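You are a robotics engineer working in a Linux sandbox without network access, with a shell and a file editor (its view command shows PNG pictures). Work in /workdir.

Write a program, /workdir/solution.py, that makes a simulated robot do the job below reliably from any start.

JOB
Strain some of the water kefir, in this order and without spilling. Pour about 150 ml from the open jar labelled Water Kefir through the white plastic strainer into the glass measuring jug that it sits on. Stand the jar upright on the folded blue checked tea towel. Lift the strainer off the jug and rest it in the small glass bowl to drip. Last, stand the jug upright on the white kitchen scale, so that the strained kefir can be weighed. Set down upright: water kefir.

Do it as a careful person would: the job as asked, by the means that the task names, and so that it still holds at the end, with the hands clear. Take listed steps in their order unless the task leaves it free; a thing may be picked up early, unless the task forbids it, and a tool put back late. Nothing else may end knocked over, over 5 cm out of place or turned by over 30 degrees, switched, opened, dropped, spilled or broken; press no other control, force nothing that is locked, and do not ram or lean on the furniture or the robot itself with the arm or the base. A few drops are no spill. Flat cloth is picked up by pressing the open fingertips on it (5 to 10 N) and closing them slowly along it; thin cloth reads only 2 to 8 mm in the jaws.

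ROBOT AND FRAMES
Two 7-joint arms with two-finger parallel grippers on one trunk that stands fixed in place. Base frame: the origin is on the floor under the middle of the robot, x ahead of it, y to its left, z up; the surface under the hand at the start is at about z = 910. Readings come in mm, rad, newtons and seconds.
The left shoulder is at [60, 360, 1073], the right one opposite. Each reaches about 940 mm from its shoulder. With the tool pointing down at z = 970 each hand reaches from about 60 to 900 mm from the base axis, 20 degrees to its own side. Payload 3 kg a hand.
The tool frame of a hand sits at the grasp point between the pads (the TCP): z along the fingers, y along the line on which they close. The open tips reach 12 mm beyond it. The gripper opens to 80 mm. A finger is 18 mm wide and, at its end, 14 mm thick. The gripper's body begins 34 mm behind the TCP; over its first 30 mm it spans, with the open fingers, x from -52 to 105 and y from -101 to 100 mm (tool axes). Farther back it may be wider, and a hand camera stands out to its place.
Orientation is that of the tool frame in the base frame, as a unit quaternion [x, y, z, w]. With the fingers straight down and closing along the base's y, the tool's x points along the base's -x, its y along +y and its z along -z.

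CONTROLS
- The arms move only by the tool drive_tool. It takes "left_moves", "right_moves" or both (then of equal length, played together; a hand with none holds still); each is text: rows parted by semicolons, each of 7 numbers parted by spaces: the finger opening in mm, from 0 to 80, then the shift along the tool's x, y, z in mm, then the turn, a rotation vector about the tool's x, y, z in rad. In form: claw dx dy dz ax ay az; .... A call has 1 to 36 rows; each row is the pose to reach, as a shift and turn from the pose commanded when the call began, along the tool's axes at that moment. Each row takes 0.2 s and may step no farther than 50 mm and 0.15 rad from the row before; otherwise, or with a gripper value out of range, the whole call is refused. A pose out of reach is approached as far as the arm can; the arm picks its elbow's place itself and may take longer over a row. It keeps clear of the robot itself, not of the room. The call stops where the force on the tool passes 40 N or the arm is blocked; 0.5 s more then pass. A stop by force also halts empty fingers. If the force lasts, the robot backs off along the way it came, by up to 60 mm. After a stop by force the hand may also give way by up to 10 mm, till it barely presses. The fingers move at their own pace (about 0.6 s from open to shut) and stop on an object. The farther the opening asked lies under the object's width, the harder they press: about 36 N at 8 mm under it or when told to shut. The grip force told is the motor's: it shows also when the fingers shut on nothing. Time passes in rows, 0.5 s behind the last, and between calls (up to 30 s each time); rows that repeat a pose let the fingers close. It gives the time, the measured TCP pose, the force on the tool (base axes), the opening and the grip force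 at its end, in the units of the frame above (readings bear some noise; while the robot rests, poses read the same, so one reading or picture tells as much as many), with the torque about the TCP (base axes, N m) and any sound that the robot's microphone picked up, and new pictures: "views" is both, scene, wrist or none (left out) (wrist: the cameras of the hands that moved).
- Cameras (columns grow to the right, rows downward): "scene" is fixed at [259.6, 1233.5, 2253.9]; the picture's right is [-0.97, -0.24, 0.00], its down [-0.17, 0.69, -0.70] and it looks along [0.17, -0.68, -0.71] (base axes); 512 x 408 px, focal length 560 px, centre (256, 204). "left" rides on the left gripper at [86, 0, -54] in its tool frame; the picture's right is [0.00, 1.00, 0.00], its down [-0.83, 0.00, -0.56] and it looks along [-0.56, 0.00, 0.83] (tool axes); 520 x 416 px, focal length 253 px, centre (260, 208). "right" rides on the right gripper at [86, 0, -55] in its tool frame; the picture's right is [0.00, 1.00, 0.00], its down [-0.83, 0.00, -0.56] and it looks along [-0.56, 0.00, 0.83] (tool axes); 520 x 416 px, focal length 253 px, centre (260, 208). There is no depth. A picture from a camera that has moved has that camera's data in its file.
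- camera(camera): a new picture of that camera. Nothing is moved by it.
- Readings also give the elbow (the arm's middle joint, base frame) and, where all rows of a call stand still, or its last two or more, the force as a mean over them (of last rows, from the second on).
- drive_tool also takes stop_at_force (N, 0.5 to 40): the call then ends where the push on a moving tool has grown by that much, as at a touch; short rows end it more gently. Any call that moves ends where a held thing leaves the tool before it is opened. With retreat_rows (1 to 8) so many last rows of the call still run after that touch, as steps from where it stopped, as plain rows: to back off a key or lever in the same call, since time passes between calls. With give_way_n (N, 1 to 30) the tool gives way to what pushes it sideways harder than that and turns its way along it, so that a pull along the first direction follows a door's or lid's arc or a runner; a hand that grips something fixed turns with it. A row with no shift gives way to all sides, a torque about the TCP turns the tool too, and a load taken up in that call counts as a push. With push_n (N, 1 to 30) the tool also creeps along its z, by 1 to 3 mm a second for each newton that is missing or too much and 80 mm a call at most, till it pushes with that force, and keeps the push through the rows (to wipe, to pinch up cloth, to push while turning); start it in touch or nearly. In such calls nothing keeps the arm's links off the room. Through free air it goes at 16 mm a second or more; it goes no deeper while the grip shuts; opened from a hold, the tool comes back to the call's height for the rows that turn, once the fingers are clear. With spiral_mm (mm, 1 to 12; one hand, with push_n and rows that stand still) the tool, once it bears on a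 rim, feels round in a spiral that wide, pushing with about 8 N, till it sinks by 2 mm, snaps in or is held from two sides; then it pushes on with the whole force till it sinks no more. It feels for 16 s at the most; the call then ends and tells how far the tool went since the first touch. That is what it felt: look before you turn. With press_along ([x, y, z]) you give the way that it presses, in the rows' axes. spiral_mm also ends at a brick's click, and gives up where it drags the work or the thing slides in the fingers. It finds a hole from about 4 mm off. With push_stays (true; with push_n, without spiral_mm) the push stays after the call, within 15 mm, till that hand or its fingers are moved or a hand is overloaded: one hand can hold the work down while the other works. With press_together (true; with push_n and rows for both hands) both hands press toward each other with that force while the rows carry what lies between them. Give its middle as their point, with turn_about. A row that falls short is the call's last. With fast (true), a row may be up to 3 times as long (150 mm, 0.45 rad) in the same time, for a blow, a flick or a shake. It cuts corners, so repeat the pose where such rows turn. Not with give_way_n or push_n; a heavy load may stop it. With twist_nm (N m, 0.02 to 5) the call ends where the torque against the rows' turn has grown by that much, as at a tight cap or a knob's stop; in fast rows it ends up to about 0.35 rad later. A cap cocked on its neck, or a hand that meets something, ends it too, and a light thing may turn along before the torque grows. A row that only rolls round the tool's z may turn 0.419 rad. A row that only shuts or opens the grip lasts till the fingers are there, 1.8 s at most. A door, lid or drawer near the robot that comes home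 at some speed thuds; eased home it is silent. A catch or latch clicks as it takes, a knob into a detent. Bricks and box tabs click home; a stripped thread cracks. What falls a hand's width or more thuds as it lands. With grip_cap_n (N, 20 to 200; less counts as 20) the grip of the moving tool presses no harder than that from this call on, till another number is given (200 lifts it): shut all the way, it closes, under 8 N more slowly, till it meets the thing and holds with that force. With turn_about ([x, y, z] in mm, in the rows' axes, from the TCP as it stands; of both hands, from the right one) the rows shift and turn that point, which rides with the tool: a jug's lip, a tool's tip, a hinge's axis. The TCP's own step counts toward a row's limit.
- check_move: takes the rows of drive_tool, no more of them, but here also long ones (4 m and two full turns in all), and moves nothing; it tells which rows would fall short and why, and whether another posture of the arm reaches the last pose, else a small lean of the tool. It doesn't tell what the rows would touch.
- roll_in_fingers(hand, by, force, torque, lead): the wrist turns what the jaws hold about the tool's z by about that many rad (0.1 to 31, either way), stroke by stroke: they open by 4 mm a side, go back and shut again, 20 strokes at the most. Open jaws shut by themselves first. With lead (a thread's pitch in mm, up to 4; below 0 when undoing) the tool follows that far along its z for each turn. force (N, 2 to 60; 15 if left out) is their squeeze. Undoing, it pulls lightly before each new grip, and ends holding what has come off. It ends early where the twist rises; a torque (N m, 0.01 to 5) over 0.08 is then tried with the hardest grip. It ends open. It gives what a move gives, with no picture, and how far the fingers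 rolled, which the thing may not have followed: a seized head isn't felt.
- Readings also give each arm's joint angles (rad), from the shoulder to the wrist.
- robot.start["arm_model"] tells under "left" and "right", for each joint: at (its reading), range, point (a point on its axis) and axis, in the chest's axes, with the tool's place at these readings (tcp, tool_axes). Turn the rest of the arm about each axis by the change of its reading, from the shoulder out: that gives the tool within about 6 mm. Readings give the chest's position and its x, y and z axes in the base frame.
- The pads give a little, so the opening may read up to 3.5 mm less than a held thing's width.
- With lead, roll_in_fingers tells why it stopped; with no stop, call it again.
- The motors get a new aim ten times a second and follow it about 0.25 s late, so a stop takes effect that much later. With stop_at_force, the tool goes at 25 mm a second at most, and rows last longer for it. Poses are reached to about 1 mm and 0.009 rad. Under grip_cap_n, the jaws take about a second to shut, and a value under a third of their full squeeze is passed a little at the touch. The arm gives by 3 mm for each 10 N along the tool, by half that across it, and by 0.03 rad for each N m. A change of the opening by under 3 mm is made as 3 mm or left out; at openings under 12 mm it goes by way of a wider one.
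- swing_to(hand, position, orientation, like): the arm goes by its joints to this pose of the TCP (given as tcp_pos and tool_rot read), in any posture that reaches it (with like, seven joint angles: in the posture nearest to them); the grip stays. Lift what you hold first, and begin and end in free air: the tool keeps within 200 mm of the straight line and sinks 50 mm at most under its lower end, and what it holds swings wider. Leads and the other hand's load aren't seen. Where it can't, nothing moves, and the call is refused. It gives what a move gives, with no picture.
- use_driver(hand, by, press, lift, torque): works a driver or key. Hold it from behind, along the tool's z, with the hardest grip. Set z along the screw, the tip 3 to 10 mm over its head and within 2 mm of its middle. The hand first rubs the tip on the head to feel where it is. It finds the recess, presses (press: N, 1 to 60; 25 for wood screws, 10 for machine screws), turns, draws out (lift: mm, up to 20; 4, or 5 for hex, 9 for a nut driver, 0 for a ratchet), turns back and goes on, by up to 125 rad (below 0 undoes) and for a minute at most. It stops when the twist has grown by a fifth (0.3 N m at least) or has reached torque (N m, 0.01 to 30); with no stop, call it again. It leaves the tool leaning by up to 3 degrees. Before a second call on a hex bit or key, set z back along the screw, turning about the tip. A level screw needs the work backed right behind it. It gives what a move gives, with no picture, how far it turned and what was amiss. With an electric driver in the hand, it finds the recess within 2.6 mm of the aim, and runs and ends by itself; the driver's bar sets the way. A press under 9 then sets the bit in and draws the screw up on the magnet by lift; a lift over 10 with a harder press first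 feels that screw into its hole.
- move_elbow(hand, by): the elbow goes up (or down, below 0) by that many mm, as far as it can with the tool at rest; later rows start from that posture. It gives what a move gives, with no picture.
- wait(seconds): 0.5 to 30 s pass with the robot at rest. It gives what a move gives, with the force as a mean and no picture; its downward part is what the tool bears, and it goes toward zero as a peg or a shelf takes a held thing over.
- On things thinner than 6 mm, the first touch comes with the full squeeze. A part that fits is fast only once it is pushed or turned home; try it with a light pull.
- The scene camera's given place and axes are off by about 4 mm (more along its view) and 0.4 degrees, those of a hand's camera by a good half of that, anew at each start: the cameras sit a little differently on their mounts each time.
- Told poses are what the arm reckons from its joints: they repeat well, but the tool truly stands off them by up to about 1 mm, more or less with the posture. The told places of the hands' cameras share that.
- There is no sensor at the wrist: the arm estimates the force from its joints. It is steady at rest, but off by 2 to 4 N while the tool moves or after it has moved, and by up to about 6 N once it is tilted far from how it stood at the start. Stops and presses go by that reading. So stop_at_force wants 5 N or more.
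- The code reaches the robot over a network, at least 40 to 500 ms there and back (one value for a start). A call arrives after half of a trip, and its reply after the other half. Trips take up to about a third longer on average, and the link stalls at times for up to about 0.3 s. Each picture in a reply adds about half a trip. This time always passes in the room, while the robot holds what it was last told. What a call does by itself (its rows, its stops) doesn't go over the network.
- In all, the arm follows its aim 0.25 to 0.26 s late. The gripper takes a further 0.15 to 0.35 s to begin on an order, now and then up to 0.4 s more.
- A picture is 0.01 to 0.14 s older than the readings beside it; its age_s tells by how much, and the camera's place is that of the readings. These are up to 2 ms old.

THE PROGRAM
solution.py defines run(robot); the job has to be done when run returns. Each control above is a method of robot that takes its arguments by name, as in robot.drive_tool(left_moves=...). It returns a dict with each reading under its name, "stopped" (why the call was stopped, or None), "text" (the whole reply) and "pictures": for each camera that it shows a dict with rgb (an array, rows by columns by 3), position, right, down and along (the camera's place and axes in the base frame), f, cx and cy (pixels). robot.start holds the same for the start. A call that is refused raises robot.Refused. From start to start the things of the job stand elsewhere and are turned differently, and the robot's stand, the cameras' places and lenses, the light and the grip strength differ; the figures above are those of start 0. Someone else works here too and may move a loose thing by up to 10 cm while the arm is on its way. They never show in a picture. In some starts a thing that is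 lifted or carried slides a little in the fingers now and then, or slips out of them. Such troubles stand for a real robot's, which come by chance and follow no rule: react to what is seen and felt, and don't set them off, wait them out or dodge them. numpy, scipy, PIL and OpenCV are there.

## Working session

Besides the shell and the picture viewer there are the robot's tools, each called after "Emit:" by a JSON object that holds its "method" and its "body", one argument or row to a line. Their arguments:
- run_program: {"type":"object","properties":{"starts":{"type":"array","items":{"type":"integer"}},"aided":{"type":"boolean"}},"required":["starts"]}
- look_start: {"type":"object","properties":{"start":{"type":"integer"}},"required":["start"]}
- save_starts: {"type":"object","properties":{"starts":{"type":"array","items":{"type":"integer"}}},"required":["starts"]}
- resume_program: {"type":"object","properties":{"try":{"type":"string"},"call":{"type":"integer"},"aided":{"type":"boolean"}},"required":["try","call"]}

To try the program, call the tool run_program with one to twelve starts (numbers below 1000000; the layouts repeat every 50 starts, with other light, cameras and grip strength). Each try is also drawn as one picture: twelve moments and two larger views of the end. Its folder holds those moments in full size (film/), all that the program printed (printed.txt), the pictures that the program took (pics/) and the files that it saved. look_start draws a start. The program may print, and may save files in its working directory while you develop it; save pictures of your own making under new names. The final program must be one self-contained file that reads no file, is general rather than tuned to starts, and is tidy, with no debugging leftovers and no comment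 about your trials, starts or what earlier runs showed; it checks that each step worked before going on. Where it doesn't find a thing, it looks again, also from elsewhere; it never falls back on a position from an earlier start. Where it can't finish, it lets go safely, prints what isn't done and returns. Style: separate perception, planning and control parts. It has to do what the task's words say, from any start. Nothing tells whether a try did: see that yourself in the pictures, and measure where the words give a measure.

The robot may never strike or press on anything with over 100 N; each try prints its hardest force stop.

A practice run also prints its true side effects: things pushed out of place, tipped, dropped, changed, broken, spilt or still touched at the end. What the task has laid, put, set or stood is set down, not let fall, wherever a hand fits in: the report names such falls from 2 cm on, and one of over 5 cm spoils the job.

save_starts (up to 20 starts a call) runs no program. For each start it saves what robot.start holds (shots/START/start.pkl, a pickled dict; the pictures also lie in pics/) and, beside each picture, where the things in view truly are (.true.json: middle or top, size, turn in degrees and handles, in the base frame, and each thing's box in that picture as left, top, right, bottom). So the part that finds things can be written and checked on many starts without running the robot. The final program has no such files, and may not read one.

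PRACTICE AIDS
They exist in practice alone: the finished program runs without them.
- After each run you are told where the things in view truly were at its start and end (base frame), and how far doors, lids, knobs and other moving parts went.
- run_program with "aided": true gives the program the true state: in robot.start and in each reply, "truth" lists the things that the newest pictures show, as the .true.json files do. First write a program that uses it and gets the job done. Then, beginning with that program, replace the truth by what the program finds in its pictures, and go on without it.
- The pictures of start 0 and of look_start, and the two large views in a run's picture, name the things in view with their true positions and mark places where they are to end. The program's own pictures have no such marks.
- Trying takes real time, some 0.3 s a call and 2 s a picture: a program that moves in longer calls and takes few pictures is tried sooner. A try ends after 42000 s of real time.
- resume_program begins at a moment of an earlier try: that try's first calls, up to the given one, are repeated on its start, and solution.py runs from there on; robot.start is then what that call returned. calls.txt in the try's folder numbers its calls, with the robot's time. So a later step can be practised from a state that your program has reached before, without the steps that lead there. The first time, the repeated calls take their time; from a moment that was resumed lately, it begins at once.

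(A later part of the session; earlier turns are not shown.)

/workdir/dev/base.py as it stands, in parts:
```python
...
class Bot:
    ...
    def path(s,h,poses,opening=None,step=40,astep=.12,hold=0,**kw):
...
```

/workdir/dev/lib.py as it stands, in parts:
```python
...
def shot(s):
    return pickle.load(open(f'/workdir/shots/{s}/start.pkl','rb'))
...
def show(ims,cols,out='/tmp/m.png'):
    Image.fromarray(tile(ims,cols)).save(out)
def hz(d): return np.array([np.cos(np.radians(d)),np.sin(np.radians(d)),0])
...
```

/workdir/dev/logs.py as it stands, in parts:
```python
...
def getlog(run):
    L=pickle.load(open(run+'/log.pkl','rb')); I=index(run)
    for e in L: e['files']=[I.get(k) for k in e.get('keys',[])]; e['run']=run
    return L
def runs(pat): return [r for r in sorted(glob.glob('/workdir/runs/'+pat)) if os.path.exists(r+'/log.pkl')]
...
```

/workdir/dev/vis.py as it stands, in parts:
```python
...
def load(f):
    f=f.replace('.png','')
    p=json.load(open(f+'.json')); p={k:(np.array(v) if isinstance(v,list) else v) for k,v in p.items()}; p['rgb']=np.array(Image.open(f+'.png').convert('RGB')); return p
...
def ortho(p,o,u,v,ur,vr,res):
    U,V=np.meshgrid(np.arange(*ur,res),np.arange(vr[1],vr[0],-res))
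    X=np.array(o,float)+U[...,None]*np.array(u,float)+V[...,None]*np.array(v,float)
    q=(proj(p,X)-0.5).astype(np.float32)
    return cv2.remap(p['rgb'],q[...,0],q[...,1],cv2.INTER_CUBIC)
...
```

```bash
cd /workdir/dev; export OMP_NUM_THREADS=1; python3 logs.py 019_start23 | head -30
```

```text
019_start23
 jar 31 survey (array([279.4, 241.7]), 1078, '', 0.57) 005_left
 strainer 31 survey (array([ 1.3, -4.5]), 1013, 359, np.float64(0.69)) 005_left
 bowl 31 survey (array([ 2.4, -1.9]), 969, '', 0.48) 005_left
 towel 31 survey (array([ 3.1, -4.5]), 927, '', np.float64(0.79)) 005_left
 scale 31 survey (array([ 0.6, -2.8]), 928, 0, np.float64(0.8)) 005_left
 strainer 44 locate (array([ 4.4, -3.3]), 1013, 359, np.float64(0.8)) 045_right
 jar 53 locate none 062_right
 jar 85 survey (array([296.6, 258. ]), 1078, '', 0.98) 070_left
 jar 98 locate none 110_right
 jar 131 survey (array([ 1.9, -4.1]), 1078, '', 0.36) 117_left
 jar 140 locate (array([ 5.8, -2.2]), 1078, '', 0.65) 146_right
 jar 144 confirm (array([ 7.9, -3.5]), 1078, '', 0.5) 152_right
 note 156 closed jar [52.6  1.1 60. ] 78.9 1 158_right
 strainer 164 confirm (array([ 6.4, -5.6]), 1013, 359, np.float64(0.49)) 164_right
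 note 174 propped jar [55.3 -0.1 58.8] 78.9 2 170_right
 L0/56 L0/58 L0/61 L0/63 L0/65 L0/67 L0/69 L0/71 L49/74 L92/66 L80/66 L73/66 L144/69 L144/69 L144/69 note 216 back jar [55.2 -0.  58.2] 78.7 3 207_right
 towel 236 watch (array([-2.9,  2.3]), 927, '', np.float64(0.48)) 220_left
 note 236 over jar [55.  -0.1 58.3] 78.7 2 221_right
 stop 242 stopped in row 20 (right hand): the force on the tool changed by as much as was 
 jar 258 locate (array([ 1.8, -5.2]), 1095, '', 0.56) 232_right
 bowl 268 locate (array([ 0.6, -2.2]), 969, '', 0.6) 239_left
 strainer 278 locate (array([-1. , -2.2]), 1013, 359, np.float64(0.79)) 258_left
 strainer 282 confirm (array([-1.2, -2.8]), 1013, 359, np.float64(0.54)) 265_left
 note 290 closed strainer [33.6  1.4 -2.5] 19.8 0 270_left
 bowl 303 watch (array([ 5.8, -1.4]), 969, '', 0.38) 278_right
 note 306 over strainer [34.   1.6 -2.6] 19.7 0 280_left
 stop 311 stopped in row 17 (left hand): the force on the tool changed by as much as was a
 strainer 330 locate (array([ 1., -3.]), 976, 360, np.float64(0.71)) 291_left
 scale 337 locate (array([-0.2, -2.3]), 928, 0, np.float64(0.86)) 299_left
```

```bash
cd /workdir/dev; export OMP_NUM_THREADS=1; cat lib.py | head -40; ls ../runs/019_start16/film; ls ../runs/019_start16/pics | grep png | tr '\n' ' ' | cut -c1-1500; python3 - <<'E'
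from logs import *
from lib import *
r='/workdir/runs/019_start16/pics/'
fs=[e['files'] for e in getlog('/workdir/runs/019_start16') if e['call']=='jug']
print(fs)
ims=[load(f)['rgb'] for x in fs for f in x]
show(ims[:6],3)
E
```

```text
import json,pickle,glob,os,numpy as np,cv2
from vis import *
def truth_shot(s):
    th={}
    for c in ['scene','left','right']:
        for t in json.load(open(f'/workdir/shots/{s}/pics/000_{c}.true.json'))['things']: th.setdefault(t['name'],t)
    return th
def shot(s):
    return pickle.load(open(f'/workdir/shots/{s}/start.pkl','rb'))
def tile(ims,cols):
    h=max(i.shape[0] for i in ims);w=max(i.shape[1] for i in ims)
    M=np.zeros((h*((len(ims)+cols-1)//cols),w*cols,3),np.uint8)
    for k,i in enumerate(ims):
        if i.ndim==2: i=np.dstack([i]*3)
        M[h*(k//cols):h*(k//cols)+i.shape[0],w*(k%cols):w*(k%cols)+i.shape[1]]=i
    return M
def show(ims,cols,out='/tmp/m.png'):
    Image.fromarray(tile(ims,cols)).save(out)
def hz(d): return np.array([np.cos(np.radians(d)),np.sin(np.radians(d)),0])
def spic(st,h): return {k:(np.array(v) if isinstance(v,list) else v) for k,v in st['pictures'][h].items()}
00_0s.png
01_25s.png
02_45s.png
03_72s.png
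04_90s.png
05_121s.png
06_148s.png
07_183s.png
08_217s.png
09_273s.png
10_322s.png
11_394s.png
000_left.png 000_right.png 000_scene.png 005_left.png 008_left.png 011_left.png 015_left.png 020_right.png 023_right.png 027_right.png 030_right.png 040_right.png 043_right.png 048_right.png 050_right.png 054_right.png 057_right.png 061_right.png 062_right.png 064_right.png 067_right.png 070_right.png 072_left.png 073_right.png 076_left.png 078_left.png 080_left.png 082_left.png 085_left.png 087_left.png 089_left.png 091_left.png 094_left.png 096_left.png 099_left.png 102_left.png 104_left.png 108_left.png 110_left.png 112_left.png 116_left.png 118_left.png 120_left.png 123_right.png 128_right.png 131_right.png 145_right.png 147_right.png 153_right.png 156_right.png 159_right.png 162_right.png 165_right.png 166_right.png 168_right.png 180_left.png 181_right.png 192_right.png 194_right.png 199_left.png 201_left.png 212_left.png 215_left.png 218_left.png 222_left.png 230_right.png 232_left.png 244_left.png 246_left.png 251_left.png 253_left.png 261_right.png 263_right.png 266_right.png 270_right.png 282_left.png 284_left.png 295_right.png 297_right.png 300_right.png 305_right.png 316_left.png 317_right.png 337_right.png 339_right.png 
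[['/workdir/runs/019_start16/pics/261_right.png', '/workdir/runs/019_start16/pics/263_right.png'], ['/workdir/runs/019_start16/pics/266_right.png'], ['/workdir/runs/019_start16/pics/295_right.png', '/workdir/runs/019_start16/pics/297_right.png'], ['/workdir/runs/019_start16/pics/300_right.png'], ['/workdir/runs/019_start16/pics/337_right.png', '/workdir/runs/019_start16/pics/339_right.png']]
```

View /tmp/m.png

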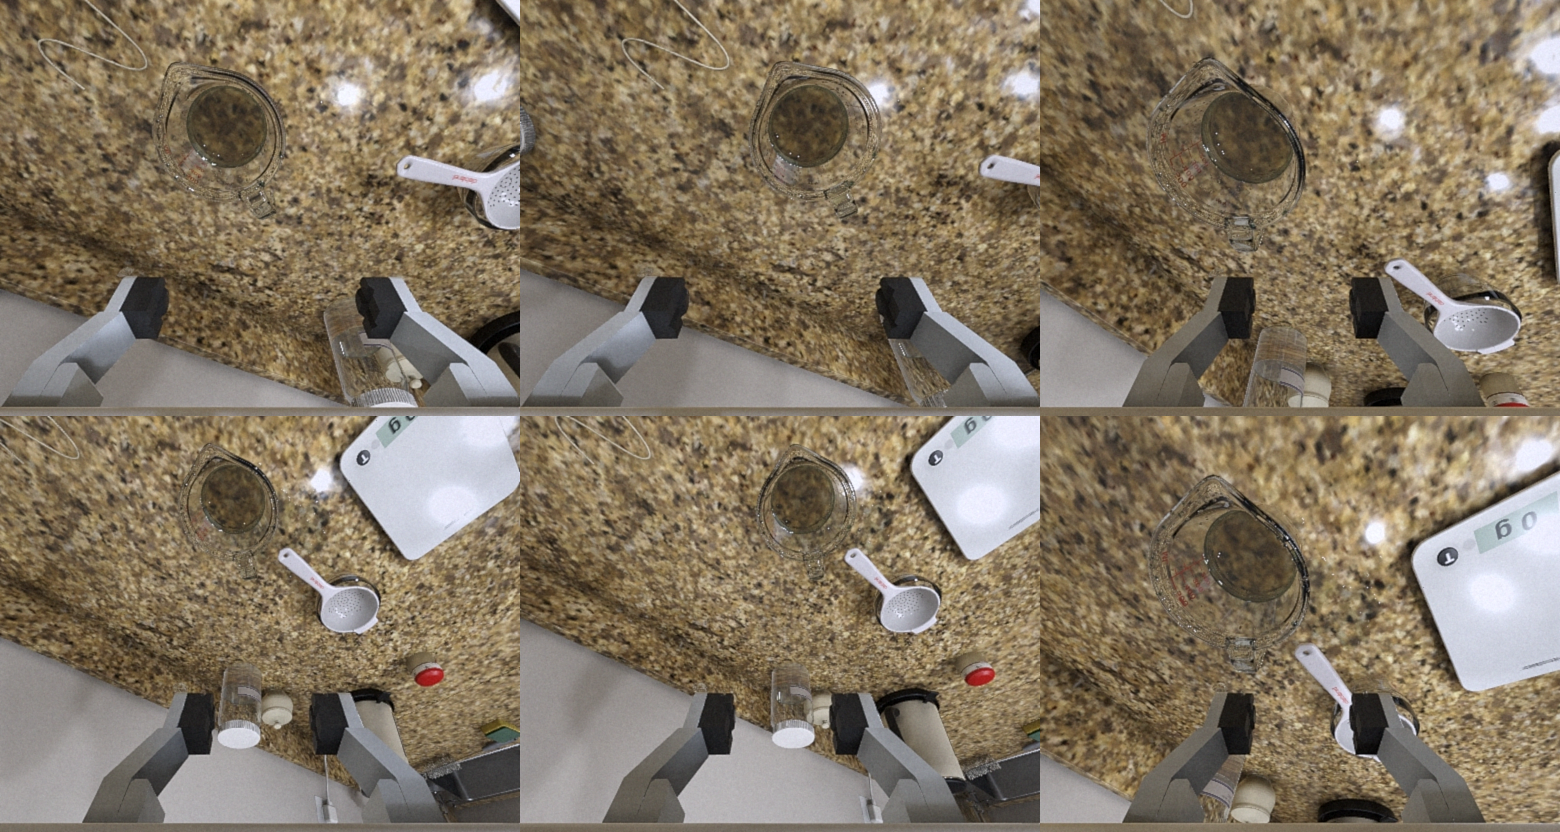

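```bash
cd /workdir/dev; export OMP_NUM_THREADS=1; cat vis.py | head -40; python3 - <<'E'
from logs import *
from lib import *
r='/workdir/runs/019_start16/pics/'
ims=[]
for c,fs in (((560,150),('251_left','300_right','295_right')),((655,10),('040_right','261_right','266_right'))):
  for f in fs:
    im=ortho(load(r+f+'.png'),np.array([*c,910.]),hz(-90),hz(180),(-150,150),(-150,150),0.65); cv2.putText(im,f,(2,12),0,.5,(255,0,255)); ims.append(im)
show(ims,3)
E
```

```text
import numpy as np, json, cv2
from PIL import Image
def load(f):
    f=f.replace('.png','')
    p=json.load(open(f+'.json')); p={k:(np.array(v) if isinstance(v,list) else v) for k,v in p.items()}; p['rgb']=np.array(Image.open(f+'.png').convert('RGB')); return p
def proj(p,X):
    d=np.asarray(X,float)-p['position']; z=d@p['along']
    return np.stack([p['cx']+p['f']*(d@p['right'])/z,p['cy']+p['f']*(d@p['down'])/z],-1)
def ortho(p,o,u,v,ur,vr,res):
    U,V=np.meshgrid(np.arange(*ur,res),np.arange(vr[1],vr[0],-res))
    X=np.array(o,float)+U[...,None]*np.array(u,float)+V[...,None]*np.array(v,float)
    q=(proj(p,X)-0.5).astype(np.float32)
    return cv2.remap(p['rgb'],q[...,0],q[...,1],cv2.INTER_CUBIC)
def grid(im,ur,vr,res,st=10):
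    im=im.copy(); ov=im.copy()
    for u in range(int(np.ceil(ur[0]/st)*st),int(ur[1]),st):
        x=int((u-ur[0])/res); cv2.line(ov,(x,0),(x,im.shape[0]),(0,255,255),1)
        if u%(2*st)==0: cv2.putText(im,str(u),(x-8,10),0,.35,(255,0,255)); cv2.putText(ov,str(u),(x-8,10),0,.35,(255,0,255))
    for v in range(int(np.ceil(vr[0]/st)*st),int(vr[1]),st):
        y=int((vr[1]-v)/res); cv2.line(ov,(0,y),(im.shape[1],y),(0,255,255),1)
        cv2.putText(im,str(v),(0,y),0,.35,(255,0,255)); cv2.putText(ov,str(v),(0,y),0,.35,(255,0,255))
    return cv2.addWeighted(im,.8,ov,.2,0)
def side(p,c,ur,vr,res):
    d=np.array([c[0],c[1],0])-p['position']*[1,1,0]; d/=np.linalg.norm(d); u=np.cross(d,[0,0,1])
    return grid(ortho(p,[c[0],c[1],910],u,[0,0,1],ur,vr,res),ur,vr,res)
```

View /tmp/m.png

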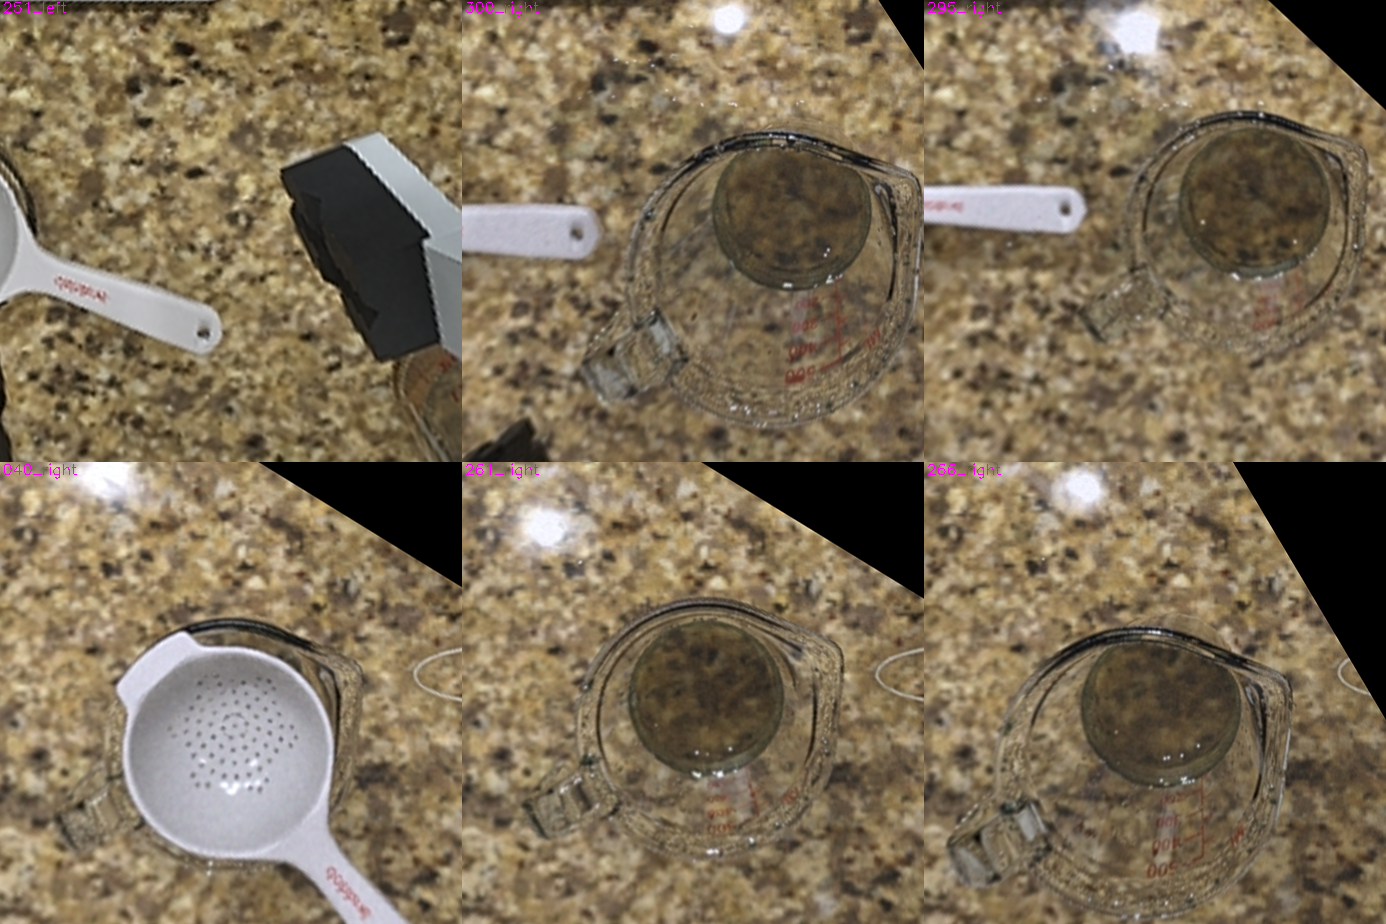

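```bash
cd /workdir/dev; export OMP_NUM_THREADS=1; python3 - <<'E'
from logs import *
from lib import *
st=shot(0)
print([ (j['range']) for j in st['arm_model']['right']['joints']] if 'joints' in st['arm_model']['right'] else st['arm_model']['right'])
L=getlog('/workdir/runs/019_start16')
for e in L:
    if e['call']=='read' and (344<e['t']<378):
        print('%.1f'%e['t'],np.round(e['right_tcp_pos']),np.round(e['right_tool_rot'],2),e['right_joint angles'],np.round(e['right_elbow']))
print([ (e['call'],e['truth']) for e in L[:60] if e['call'] in('towel','scale','bowl','jar','strainer')][:5])
for r in runs('01[6-9]*'):
    R=[e for e in getlog(r) if e['call']=='read']
    if not R: continue
    for h in('left','right'):
        e=min(R,key=lambda e:e[h+'_elbow'][2]); print(r[14:],h,'min elbow',np.round(e[h+'_elbow']),'/'.join(e['by'][-5:-1]),np.round(e[h+'_tcp_pos']))
E
cat mock.py; cat mock_stubs.py
```

```text
{'at': [0.35779, -0.00942, 0.09023, 1.5893, 0.0007, 1.5612, 0.4482], 'range': [[-2.86234, 2.86234], [-1.72788, 1.72788], [-2.86234, 2.86234], [0.10472, 3.03687], [-2.86234, 2.86234], [-0.57596, 3.12414], [-3.64774, 2.07694]], 'point': [[60.0, -360.0, 0.0], [60.0, -360.0, 0.0], [57.2, -361.0, 316.0], [131.6, -325.3, 316.8], [478.3, -158.6, 395.7], [478.3, -158.6, 395.7], [557.7, -120.5, 288.7]], 'axis': [[0.0, 0.0, 1.0], [-0.3501, 0.9367, 0.0], [-0.0088, -0.0033, 1.0], [-0.4332, 0.9013, -0.0008], [0.9013, 0.4331, -0.0092], [-0.4332, 0.9013, -0.0001], [0.0003, 0.0, -1.0]], 'slides': [False, False, False, False, False, False, False], 'tcp': [557.7, -120.5, 188.7], 'tool_axes': [[-1.0, 0.0002, -0.0003], [0.0002, 1.0, 0.0], [0.0003, 0.0, -1.0]]}
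344.8 [ 424.  172. 1068.] [-0.48  0.87 -0.05  0.02] [0.761, 0.309, 0.271, 1.677, -0.199, 1.18, 0.082] [ 169. -226. 1350.]
346.1 [ 398.  195. 1066.] [-0.48  0.87 -0.05  0.02] [0.801, 0.335, 0.288, 1.644, -0.211, 1.196, 0.141] [ 167. -215. 1345.]
348.1 [ 373.  220. 1067.] [-0.48  0.87 -0.05  0.02] [0.883, 0.363, 0.26, 1.599, -0.204, 1.216, 0.187] [ 162. -202. 1340.]
350.5 [ 278.  308. 1067.] [-0.48  0.87 -0.05  0.02] [1.058, 0.541, 0.305, 1.332, -0.258, 1.335, 0.377] [ 151. -147. 1303.]
352.0 [ 278.  307. 1019.] [-0.48  0.87 -0.05  0.02] [1.052, 0.565, 0.3, 1.417, -0.271, 1.229, 0.394] [ 156. -143. 1298.]
358.1 [ 277.  307. 1019.] [-0.48  0.87 -0.05  0.02] [1.052, 0.565, 0.3, 1.415, -0.271, 1.23, 0.394] [ 156. -143. 1298.]
362.5 [277. 307. 998.] [-0.48  0.87 -0.05  0.02] [1.052, 0.583, 0.297, 1.443, -0.281, 1.189, 0.405] [ 158. -140. 1294.]
364.6 [278. 307. 998.] [-0.48  0.87 -0.05  0.02] [1.052, 0.583, 0.297, 1.443, -0.281, 1.187, 0.405] [ 158. -140. 1293.]
367.5 [277. 307. 998.] [-0.48  0.87 -0.05  0.02] [1.052, 0.583, 0.297, 1.443, -0.281, 1.187, 0.405] [ 158. -140. 1294.]
368.9 [278. 307. 998.] [-0.48  0.87 -0.05  0.02] [1.052, 0.583, 0.297, 1.443, -0.281, 1.187, 0.405] [ 158. -140. 1293.]
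371.1 [ 273.  310. 1043.] [-0.48  0.87 -0.05  0.02] [1.059, 0.557, 0.305, 1.368, -0.269, 1.286, 0.394] [ 153. -144. 1300.]
374.1 [ 275.  309. 1045.] [-0.48  0.87 -0.04  0.02] [0.476, 1.218, 1.6, 1.297, -1.311, 1.765, 0.775] [ 285. -151. 1184.]
376.4 [ 273.  309. 1199.] [-0.48  0.87 -0.04  0.02] [0.754, 1.016, 1.56, 0.792, -1.239, 2.002, 0.574] [ 200. -116. 1239.]
[('jar', (array([ 450., -109.,  994.]), 86.0)), ('strainer', (array([ 6.50016622e+02, -6.10862882e-01,  9.96000000e+02]), -40.0)), ('bowl', (array([521., 338., 939.]), -36.0)), ('towel', (array([ 287., -298.,  918.]), 114.0)), ('scale', (array([320., 260., 919.]), 90.0))]
019_start13 left min elbow [ 335.  227. 1189.] carry_strainer/pick_strainer/reach_in/feel_towards [ 812.  -56. 1010.]
019_start13 right min elbow [ 313. -223. 1228.] pour/g/dose/tip_until_seen [ 757.   -9. 1094.]
019_start16 left min elbow [ 288.  258. 1283.] carry_strainer/pick_strainer/reach_in/feel_towards [ 712.  -54. 1009.]
019_start16 right min elbow [ 285. -151. 1184.] locate/close_look/withdraw/move [ 275.  309. 1045.]
019_start23 left min elbow [ 330.  200. 1164.] <lambda>/bring/carry_strainer/move [ 810. -109. 1052.]
019_start23 right min elbow [ 315. -242. 1239.] pour/g/dose/tip_until_seen [ 764.  -62. 1095.]
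019_start27 left min elbow [ 315.  178. 1165.] <lambda>/bring/carry_strainer/move [ 758. -157. 1052.]
019_start27 right min elbow [-186. -146. 1063.] carry_jar/g/set_down/feel_towards [ 377. -295. 1093.]
019_start4 left min elbow [ 323.  207. 1191.] <lambda>/bring/carry_strainer/move [ 762. -106. 1051.]
019_start4 right min elbow [ 341. -466. 1202.] pour/g/dose/tip_until_seen [ 708.  -57. 1091.]
019_start6 left min elbow [ 285.  251. 1283.] carry_strainer/pick_strainer/reach_in/feel_towards [ 710.  -56. 1007.]
019_start6 right min elbow [ 162.  -91. 1227.] locate/close_look/look_from/move [ 296.  306. 1191.]
import sys,pickle,traceback,numpy as np
from lib import truth_shot,shot,hz
from scipy.spatial.transform import Rotation as Rot
def rodr(a,t):
    K=np.array([[0,-a[2],a[1]],[a[2],0,-a[0]],[-a[1],a[0],0]]); return np.eye(3)+np.sin(t)*K+(1-np.cos(t))*K@K
def logR(R):
    v=np.array([R[2,1]-R[1,2],R[0,2]-R[2,0],R[1,0]-R[0,1]])/2; s=np.linalg.norm(v); c=(np.trace(R)-1)/2
    if s<1e-6: return v if c>0 else Rot.from_matrix(R).as_rotvec()
    return v/s*np.arctan2(s,c)
class Arm:
    def __init__(s,start,hand):
        m=start['arm_model'][hand]; s.at=np.array(m['at']); s.rng=np.array(m['range']); s.pt=np.array(m['point']); s.ax=np.array([np.array(a)/np.linalg.norm(a) for a in m['axis']])
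        s.tcp=np.array(m['tcp']); s.R0=Rot.from_matrix(np.array(m['tool_axes']).T).as_matrix()
        s.cp=np.array(start['chest position']); s.cR=Rot.from_matrix(np.array(start['chest axes']).T).as_matrix()
    def fk(s,q):
        R=s.cR.copy(); t=s.cp.copy(); P=[];A=[]
        for i in range(7):
            P.append(R@s.pt[i]+t);A.append(R@s.ax[i]); Ri=rodr(s.ax[i],q[i]-s.at[i])
            t=t+R@(s.pt[i]-Ri@s.pt[i]); R=R@Ri
        return R@s.tcp+t,R@s.R0,np.array(P),np.array(A)
    def ik(s,p,R,q0,n=40,null=.05):
        q=np.array(q0,float); lo,hi=s.rng[:,0]+.04,s.rng[:,1]-.04; lo[3]=.42; mid=(lo+hi)/2
        for it in range(n):
            p1,R1,P,A=s.fk(q); e=np.r_[(p-p1)/300,logR(R@R1.T)]
            if np.linalg.norm(e)<2e-3 and it: return q,True
            J=np.vstack([np.cross(A,p1-P).T/300,A.T]); free=np.ones(7)
            for _ in range(3):
                Jf=J*free; Ji=Jf.T@np.linalg.inv(Jf@Jf.T+3e-4*np.eye(6)); dq=Ji@e
                if it<2:
                    x=(q-mid)/((hi-lo)/2); dq+=(np.eye(7)-Ji@Jf)@(free*(-null*3*x**7-null*np.array([0,0,.3*q[2],0,0,0,0])))
                bad=((q>=hi-1e-6)&(dq>0))|((q<=lo+1e-6)&(dq<0))
                if not bad.any(): break
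                free=free*~bad
            q=np.clip(q+dq*min(1,0.25/max(1e-9,np.abs(dq).max())),lo,hi)
        return q,False
def spheres(arm,q,w):
    p,R,P,A=arm.fk(q); S=[]
    def cap(a,b,r,n,tag):
        for x in np.linspace(a,b,n): S.append((*x,r,tag))
    j7=p-R[:,2]*210
    cap(P[1]-[0,0,200],P[1],80,3,0);cap(P[1],P[3],70,5,0);cap(P[3],P[5],62,7,1);cap(P[5],j7,58,2,2);cap(j7-R[:,2]*40,p-R[:,2]*130,50,3,2)
    for z in(-56,-85):
        cap(p+R@[0,-80,z],p+R@[0,80,z],23,7,3)
    S.append((*(p+R@[86,0,-54]),20,4));S.append((*(p+R@[-38,0,-52]),18,3))
    for sg in(-1,1): cap(p+R@[0,sg*(w/2+7),4],p+R@[0,sg*(w/2+14),-30],9,3,5)
    return np.array(S)
TAGS=['upper','fore','wrist','body','cam','finger']
class Refused(Exception): pass
class Mock:
    Refused=Refused
    def __init__(s,n,jit=None):
        s.start=shot(n); th=truth_shot(n); s.arm={h:Arm(s.start,h) for h in('left','right')}
        s.q={h:np.array(s.start[h+'_joint angles']) for h in s.arm}; s.cmd={h:s.arm[h].fk(s.q[h])[:2] for h in s.arm}; s.w={h:80. for h in s.arm}
        j=np.array(th['glass measuring jug']['centre'])*[1,1,0]; c=lambda n,z:np.r_[th[n]['centre'][:2],z]
        S=j-17*hz(60)+[2.3,-2.2,0]
        s.T={'jar':[c('water kefir jar',1078),0],'jug':[j-17*hz(60)+[0,0,1006],60],'strainer':[S+[0,0,1013],-40],'bowl':[c('small glass bowl',969),0],'towel':[c('folded tea towel',927),0],'scale':[j+[-338,246,928],90]}
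        s.fixed={'sugarjar':(j+[182,346,1082],47),'sugarbowl':(j+[192,476,1004],40),'kettle':(j+[62,675,1135],85),'kettlehandle':(j+[62,590,1110],40),'timer':(j+[-148,626,945],31),'bottles':(j+[190,-500,1170],60),'funnel':(j+[40,-560,1010],55)}
        s.wall=j[0]+235; s.held={}; s.t=0; s.worst={}; s.calls=0; s.ml=0; s.minq={}
        if jit is not None:
            for k in jit: 
                s.T[k][0]=s.T[k][0]+jit[k]
    def reply(s,**k):
        r=dict(t=s.t,stopped=None,text='',pictures={'left':None,'right':None}); s.calls+=1
        for h in s.arm:
            p,R=s.arm[h].fk(s.q[h])[:2]; r[h+'_tcp_pos']=p; r[h+'_tool_rot']=Rot.from_matrix(R).as_quat(); r[h+'_width']=s.w[h]; r[h+'_joint angles']=s.q[h]; r[h+'_force']=[0,0,0]
        r.update(k); return r
    def parse(s,k):
        h='left' if 'left_moves' in k else 'right'; rows=[[float(v) for v in r.split()] for r in k[h+'_moves'].split(';')]; p0,R0=s.cmd[h]
        if len(rows)>36: raise Refused('rows')
        return h,[(r[0],p0+R0@r[1:4],R0@Rot.from_rotvec(r[4:]).as_matrix()) for r in rows]
    def check_move(s,**k):
        h,rows=s.parse(k); q=s.q[h]; p0,R0=s.cmd[h]
        for w,p,R in rows:
            rv=logR(R0.T@R); n=int(max(np.linalg.norm(p-p0)/50,np.linalg.norm(rv)/.15))+1
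            for i in range(1,n+1):
                q,ok=s.arm[h].ik(p0+(p-p0)*i/n,R0@Rot.from_rotvec(rv*i/n).as_matrix(),q)
                if not ok: return dict(text='would fall short',stopped=None)
            p0,R0=p,R
        return dict(text='every row is in reach',stopped=None)
    def note(s,key,d):
        if d<s.worst.get(key,(1e9,))[0]:
            fr=[f.name for f in traceback.extract_stack() if 'final' in f.filename and f.name not in('follow','move','run','attempt','<lambda>')]
            s.worst[key]=(d,'>'.join(fr))
    def collide(s,h):
        A=spheres(s.arm[h],s.q[h],s.w[h]); o='left' if h=='right' else 'right'; B=spheres(s.arm[o],s.q[o],s.w[o])
        D=np.linalg.norm(A[:,None,:3]-B[None,:,:3],axis=2)-A[:,None,3]-B[None,:,3]; s.note('arm-arm',D.min()-25)
        A=A[3:]; T=s.T; cyl={k:(v[0],v[1],910) for k,v in s.fixed.items()}
        for n,r,ht in(('jar',47,168),('jug',61,96),('bowl',55,59),('towel',100,17),('scale',105,18)): cyl[n]=(T[n][0],r,T[n][0][2]-ht)
        cyl['jughandle']=(T['jug'][0]+88*hz(T['jug'][1]),22,T['jug'][0][2]-80)
        for r in(0,): cyl['strainer']=(T['strainer'][0],52,T['strainer'][0][2]-35)
        for r in(80,110,150): cyl['strainerh%d'%r]=(T['strainer'][0]+r*hz(T['strainer'][1]),17,T['strainer'][0][2]-8)
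        cyl['counter']=(np.array([1200,0,910]),1000,0)
        held=s.held.get(h)
        for n,(c,r,b) in cyl.items():
            dh=np.hypot(A[:,0]-c[0],A[:,1]-c[1])-r; dz=np.maximum(A[:,2]-c[2],b-A[:,2]); d=np.where((dh>0)&(dz>0),np.hypot(dh,dz),np.maximum(dh,dz))-A[:,3]
            if n=='jar' and any(v[0]=='jar' for v in s.held.values()): continue
            if n.startswith(('jar','jug','strainer')): d=np.where(A[:,4]==5,99,d)
            i=d.argmin(); s.note(h[0]+TAGS[int(A[i,4])]+'-'+n.rstrip('0123456789'),d[i])
            if held:
                hn=held[0]
                for m,(c2,r2,b2) in cyl.items():
                    if m.startswith(hn) and not n.startswith((hn,'counter')) and (hn,n) not in(('jar','towel'),('jug','scale'),('strainer','bowl'),('strainer','jug'),('strainer','jughandle')) and not(hn=='jar' and abs(s.tilt)>3):
                        dh=np.hypot(*(c-c2)[:2])-r-r2; dz=max(b2-c[2],b-c2[2]); s.note('held '+hn+'-'+n.rstrip('0123456789'),np.hypot(dh,dz) if dh>0 and dz>0 else max(dh,dz))
        s.note(h[0]+'-wall',(s.wall-A[:,0]-A[:,3]).min())
        if held:
            c=T[held[0]][0]; s.note('held-otherarm',(np.linalg.norm(B[:,:3]-c,axis=1)-B[:,3]).min()-70+(99 if held[0]=='jar' and s.w[o]<1 else 0))
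    tilt=0
    def drive_tool(s,stop_at_force=None,views=None,**k):
        h,rows=s.parse(k); p0,R0=s.cmd[h]; stopped=None
        for w,p,R in rows:
            if np.linalg.norm(p-p0)>50.01 or np.linalg.norm(logR(R0.T@R))>.1501: raise Refused('step')
            p0,R0=p,R
        for i,(w,p,R) in enumerate(rows):
            s.q[h],ok=s.arm[h].ik(p,R,s.q[h]); s.cmd[h]=(p,R); s.t+=.2
            if not ok: s.note('REACH',-np.linalg.norm(s.arm[h].fk(s.q[h])[0]-p))
            if w<1 and h not in s.held:
                s.w[h]=0
                for n,wd,c,tol in(('jar',78,s.T['jar'][0],9),('strainer',20,s.T['strainer'][0]+80*hz(s.T['strainer'][1]),15),('jug',5.5,s.T['jug'][0],66)):
                    if np.linalg.norm(c-p)<tol and not any(v[0]==n for v in s.held.values()): s.held[h]=(n,R.T@(s.T[n][0]-p),R.T@hz(s.T[n][1]),R.T@[0,0,1]); s.w[h]=wd; break
            elif w>=1: s.held.pop(h,None); s.w[h]=w
            if h in s.held:
                n,a,b,up=s.held[h]; v=R@b; s.T[n]=[p+R@a,np.degrees(np.arctan2(v[1],v[0]))]; s.tilt=np.degrees(np.arccos(min(1,(R@up)[2])))
                if n=='jar': s.ml=max(s.ml,(s.tilt-69)*16)
                base=s.T[n][0][2]-{'jar':168,'jug':96,'strainer':35}[n]; sup=max([910]+[s.T[m][0][2] for m in('towel','scale') if np.linalg.norm((s.T[m][0]-s.T[n][0])[:2])<90])
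                if stop_at_force and base<sup-1: stopped='touch'; break
            if i%2==0 or i==len(rows)-1: s.collide(h)
        s.t+=.7; return s.reply(stopped=stopped)
    def swing_to(s,hand,position,orientation,like=None):
        R=Rot.from_quat(orientation).as_matrix(); q,ok=s.arm[hand].ik(np.array(position),R,like,200)
        if not ok: raise Refused('swing')
        q0=s.q[hand]
        for a in np.linspace(0,1,10): s.q[hand]=q0+a*(q-q0); s.collide(hand)
        s.cmd[hand]=(np.array(position),R); s.t+=3; return s.reply()
    def camera(s,camera): s.t+=.2; s.calls+=1; return dict(pictures={camera:s.cmd[camera]})
    def wait(s,seconds): s.t+=seconds; return s.reply()
def play(n,jit=None,verbose=False):
    G={}; exec(compile(open('/workdir/dev/final.py').read(),'final.py','exec'),G); m=Mock(n,jit); out=[]
    G['print']=lambda *a:out.append(' '.join(str(np.round(x,1)) if isinstance(x,float) else str(x) for x in a))
    exec(open('/workdir/dev/mock_stubs.py').read(),{'G':G,'m':m,'np':np})
    try: G['run'](m)
    except Exception as e: out.append('EXC %r %s'%(e,[(f.name,f.lineno) for f in traceback.extract_tb(e.__traceback__)][2:]))
    bad={k:(int(v[0]),v[1]) for k,v in m.worst.items() if v[0]<(LIM if not k.endswith(('-jar','-jug','-strainer','-strainerh')) or 'held' in k else 0)}
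    bad={k:v for k,v in bad.items() if not(k=='arm-arm' and v[0]>-4) and not (k.endswith(('cam-strainer','cam-bowl')) and 'strainer' in v[1])}
    T=m.T; ok=[np.linalg.norm((T['jar'][0]-T['towel'][0])[:2])<20,np.linalg.norm((T['strainer'][0]-T['bowl'][0])[:2])<8,np.linalg.norm((T['jug'][0]-T['scale'][0])[:2])<30]
    return '%d %ds %dc ml%d %s %s %s'%(n,m.t,m.calls,m.ml,''.join('YN'[not o] for o in ok),[o for o in out if verbose or not o.startswith(('touch','poured','Done','XX'))],bad)
LIM=12
if __name__=='__main__':
    from multiprocessing import Pool
    ns=[int(a) for a in sys.argv[1:]] or range(30)
    with Pool(2) as P:
        for r in P.imap(play,ns): print(r,flush=True)
F=G['Found']
class V:
    def __init__(s,p): s.position=p[0]+p[1]@[86,0,-54]
G['View']=V
def mk(n):
    def f(views,area,z):
        p,y=m.T[n]; inside=area[0]<p[0]<area[1] and area[2]<p[1]<area[3]
        return F(p.copy(),y,1.0-abs(z-p[2])/100 if inside else 0.)
    return f
for n in list(G['SEARCHES']): G['SEARCHES'][n]=G['SEARCHES'][n]._replace(finder=mk(n))
G['find_jug_handle']=lambda *a,**k:m.T['jug'][1]
G['read_level']=lambda *a,**k:m.ml
_sp=G['Job'].pick_strainer
def sp(self,hand,hold):
    G['print']('pick',hand.side,tuple(hold),round(self.things['strainer'].yaw)) if hand.side=='right' or hold.towards else None; return _sp(self,hand,hold)
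G['Job'].pick_strainer=sp
G['find_neck']=lambda v,e:F(e,0,1.)
G['rim_sag']=lambda v,e:0.
G['neck_off_centre']=lambda *a:0.
```

```bash
cd /workdir/dev; export OMP_NUM_THREADS=1; python3 - <<'E'
from logs import *
from lib import *
L=[e for e in getlog('/workdir/runs/019_start23') if e['call']=='jar' and e['by']=='survey']
ims=[]
for e in L[:2]:
    print(e['res'],e['truth'],[os.path.basename(f) for f in e['files']])
    for c in (e['res'][0],np.r_[e['truth'][0][:2],1078]):
        for f in e['files']:
            im=ortho(load(f),c,hz(-90),hz(0),(-70,70),(-70,70),0.75); cv2.circle(im,(93,93),2,(255,0,255)); ims.append(im)
show(ims,8)
E
```

```text
(array([ 623.39953523,  215.71729792, 1078.        ]), 0.0, 0.5675832033157349) (array([344., -26., 994.]), 157.0) ['005_left.png', '008_left.png', '012_left.png', '015_left.png', '021_right.png', '024_right.png', '028_right.png', '031_right.png']
(array([ 640.56989972,  231.99993187, 1078.        ]), 0.0, 0.9806410670280457) (array([344., -26., 994.]), 157.0) ['070_left.png', '073_left.png', '077_left.png', '080_left.png', '085_right.png', '089_right.png', '092_right.png', '096_right.png']
```

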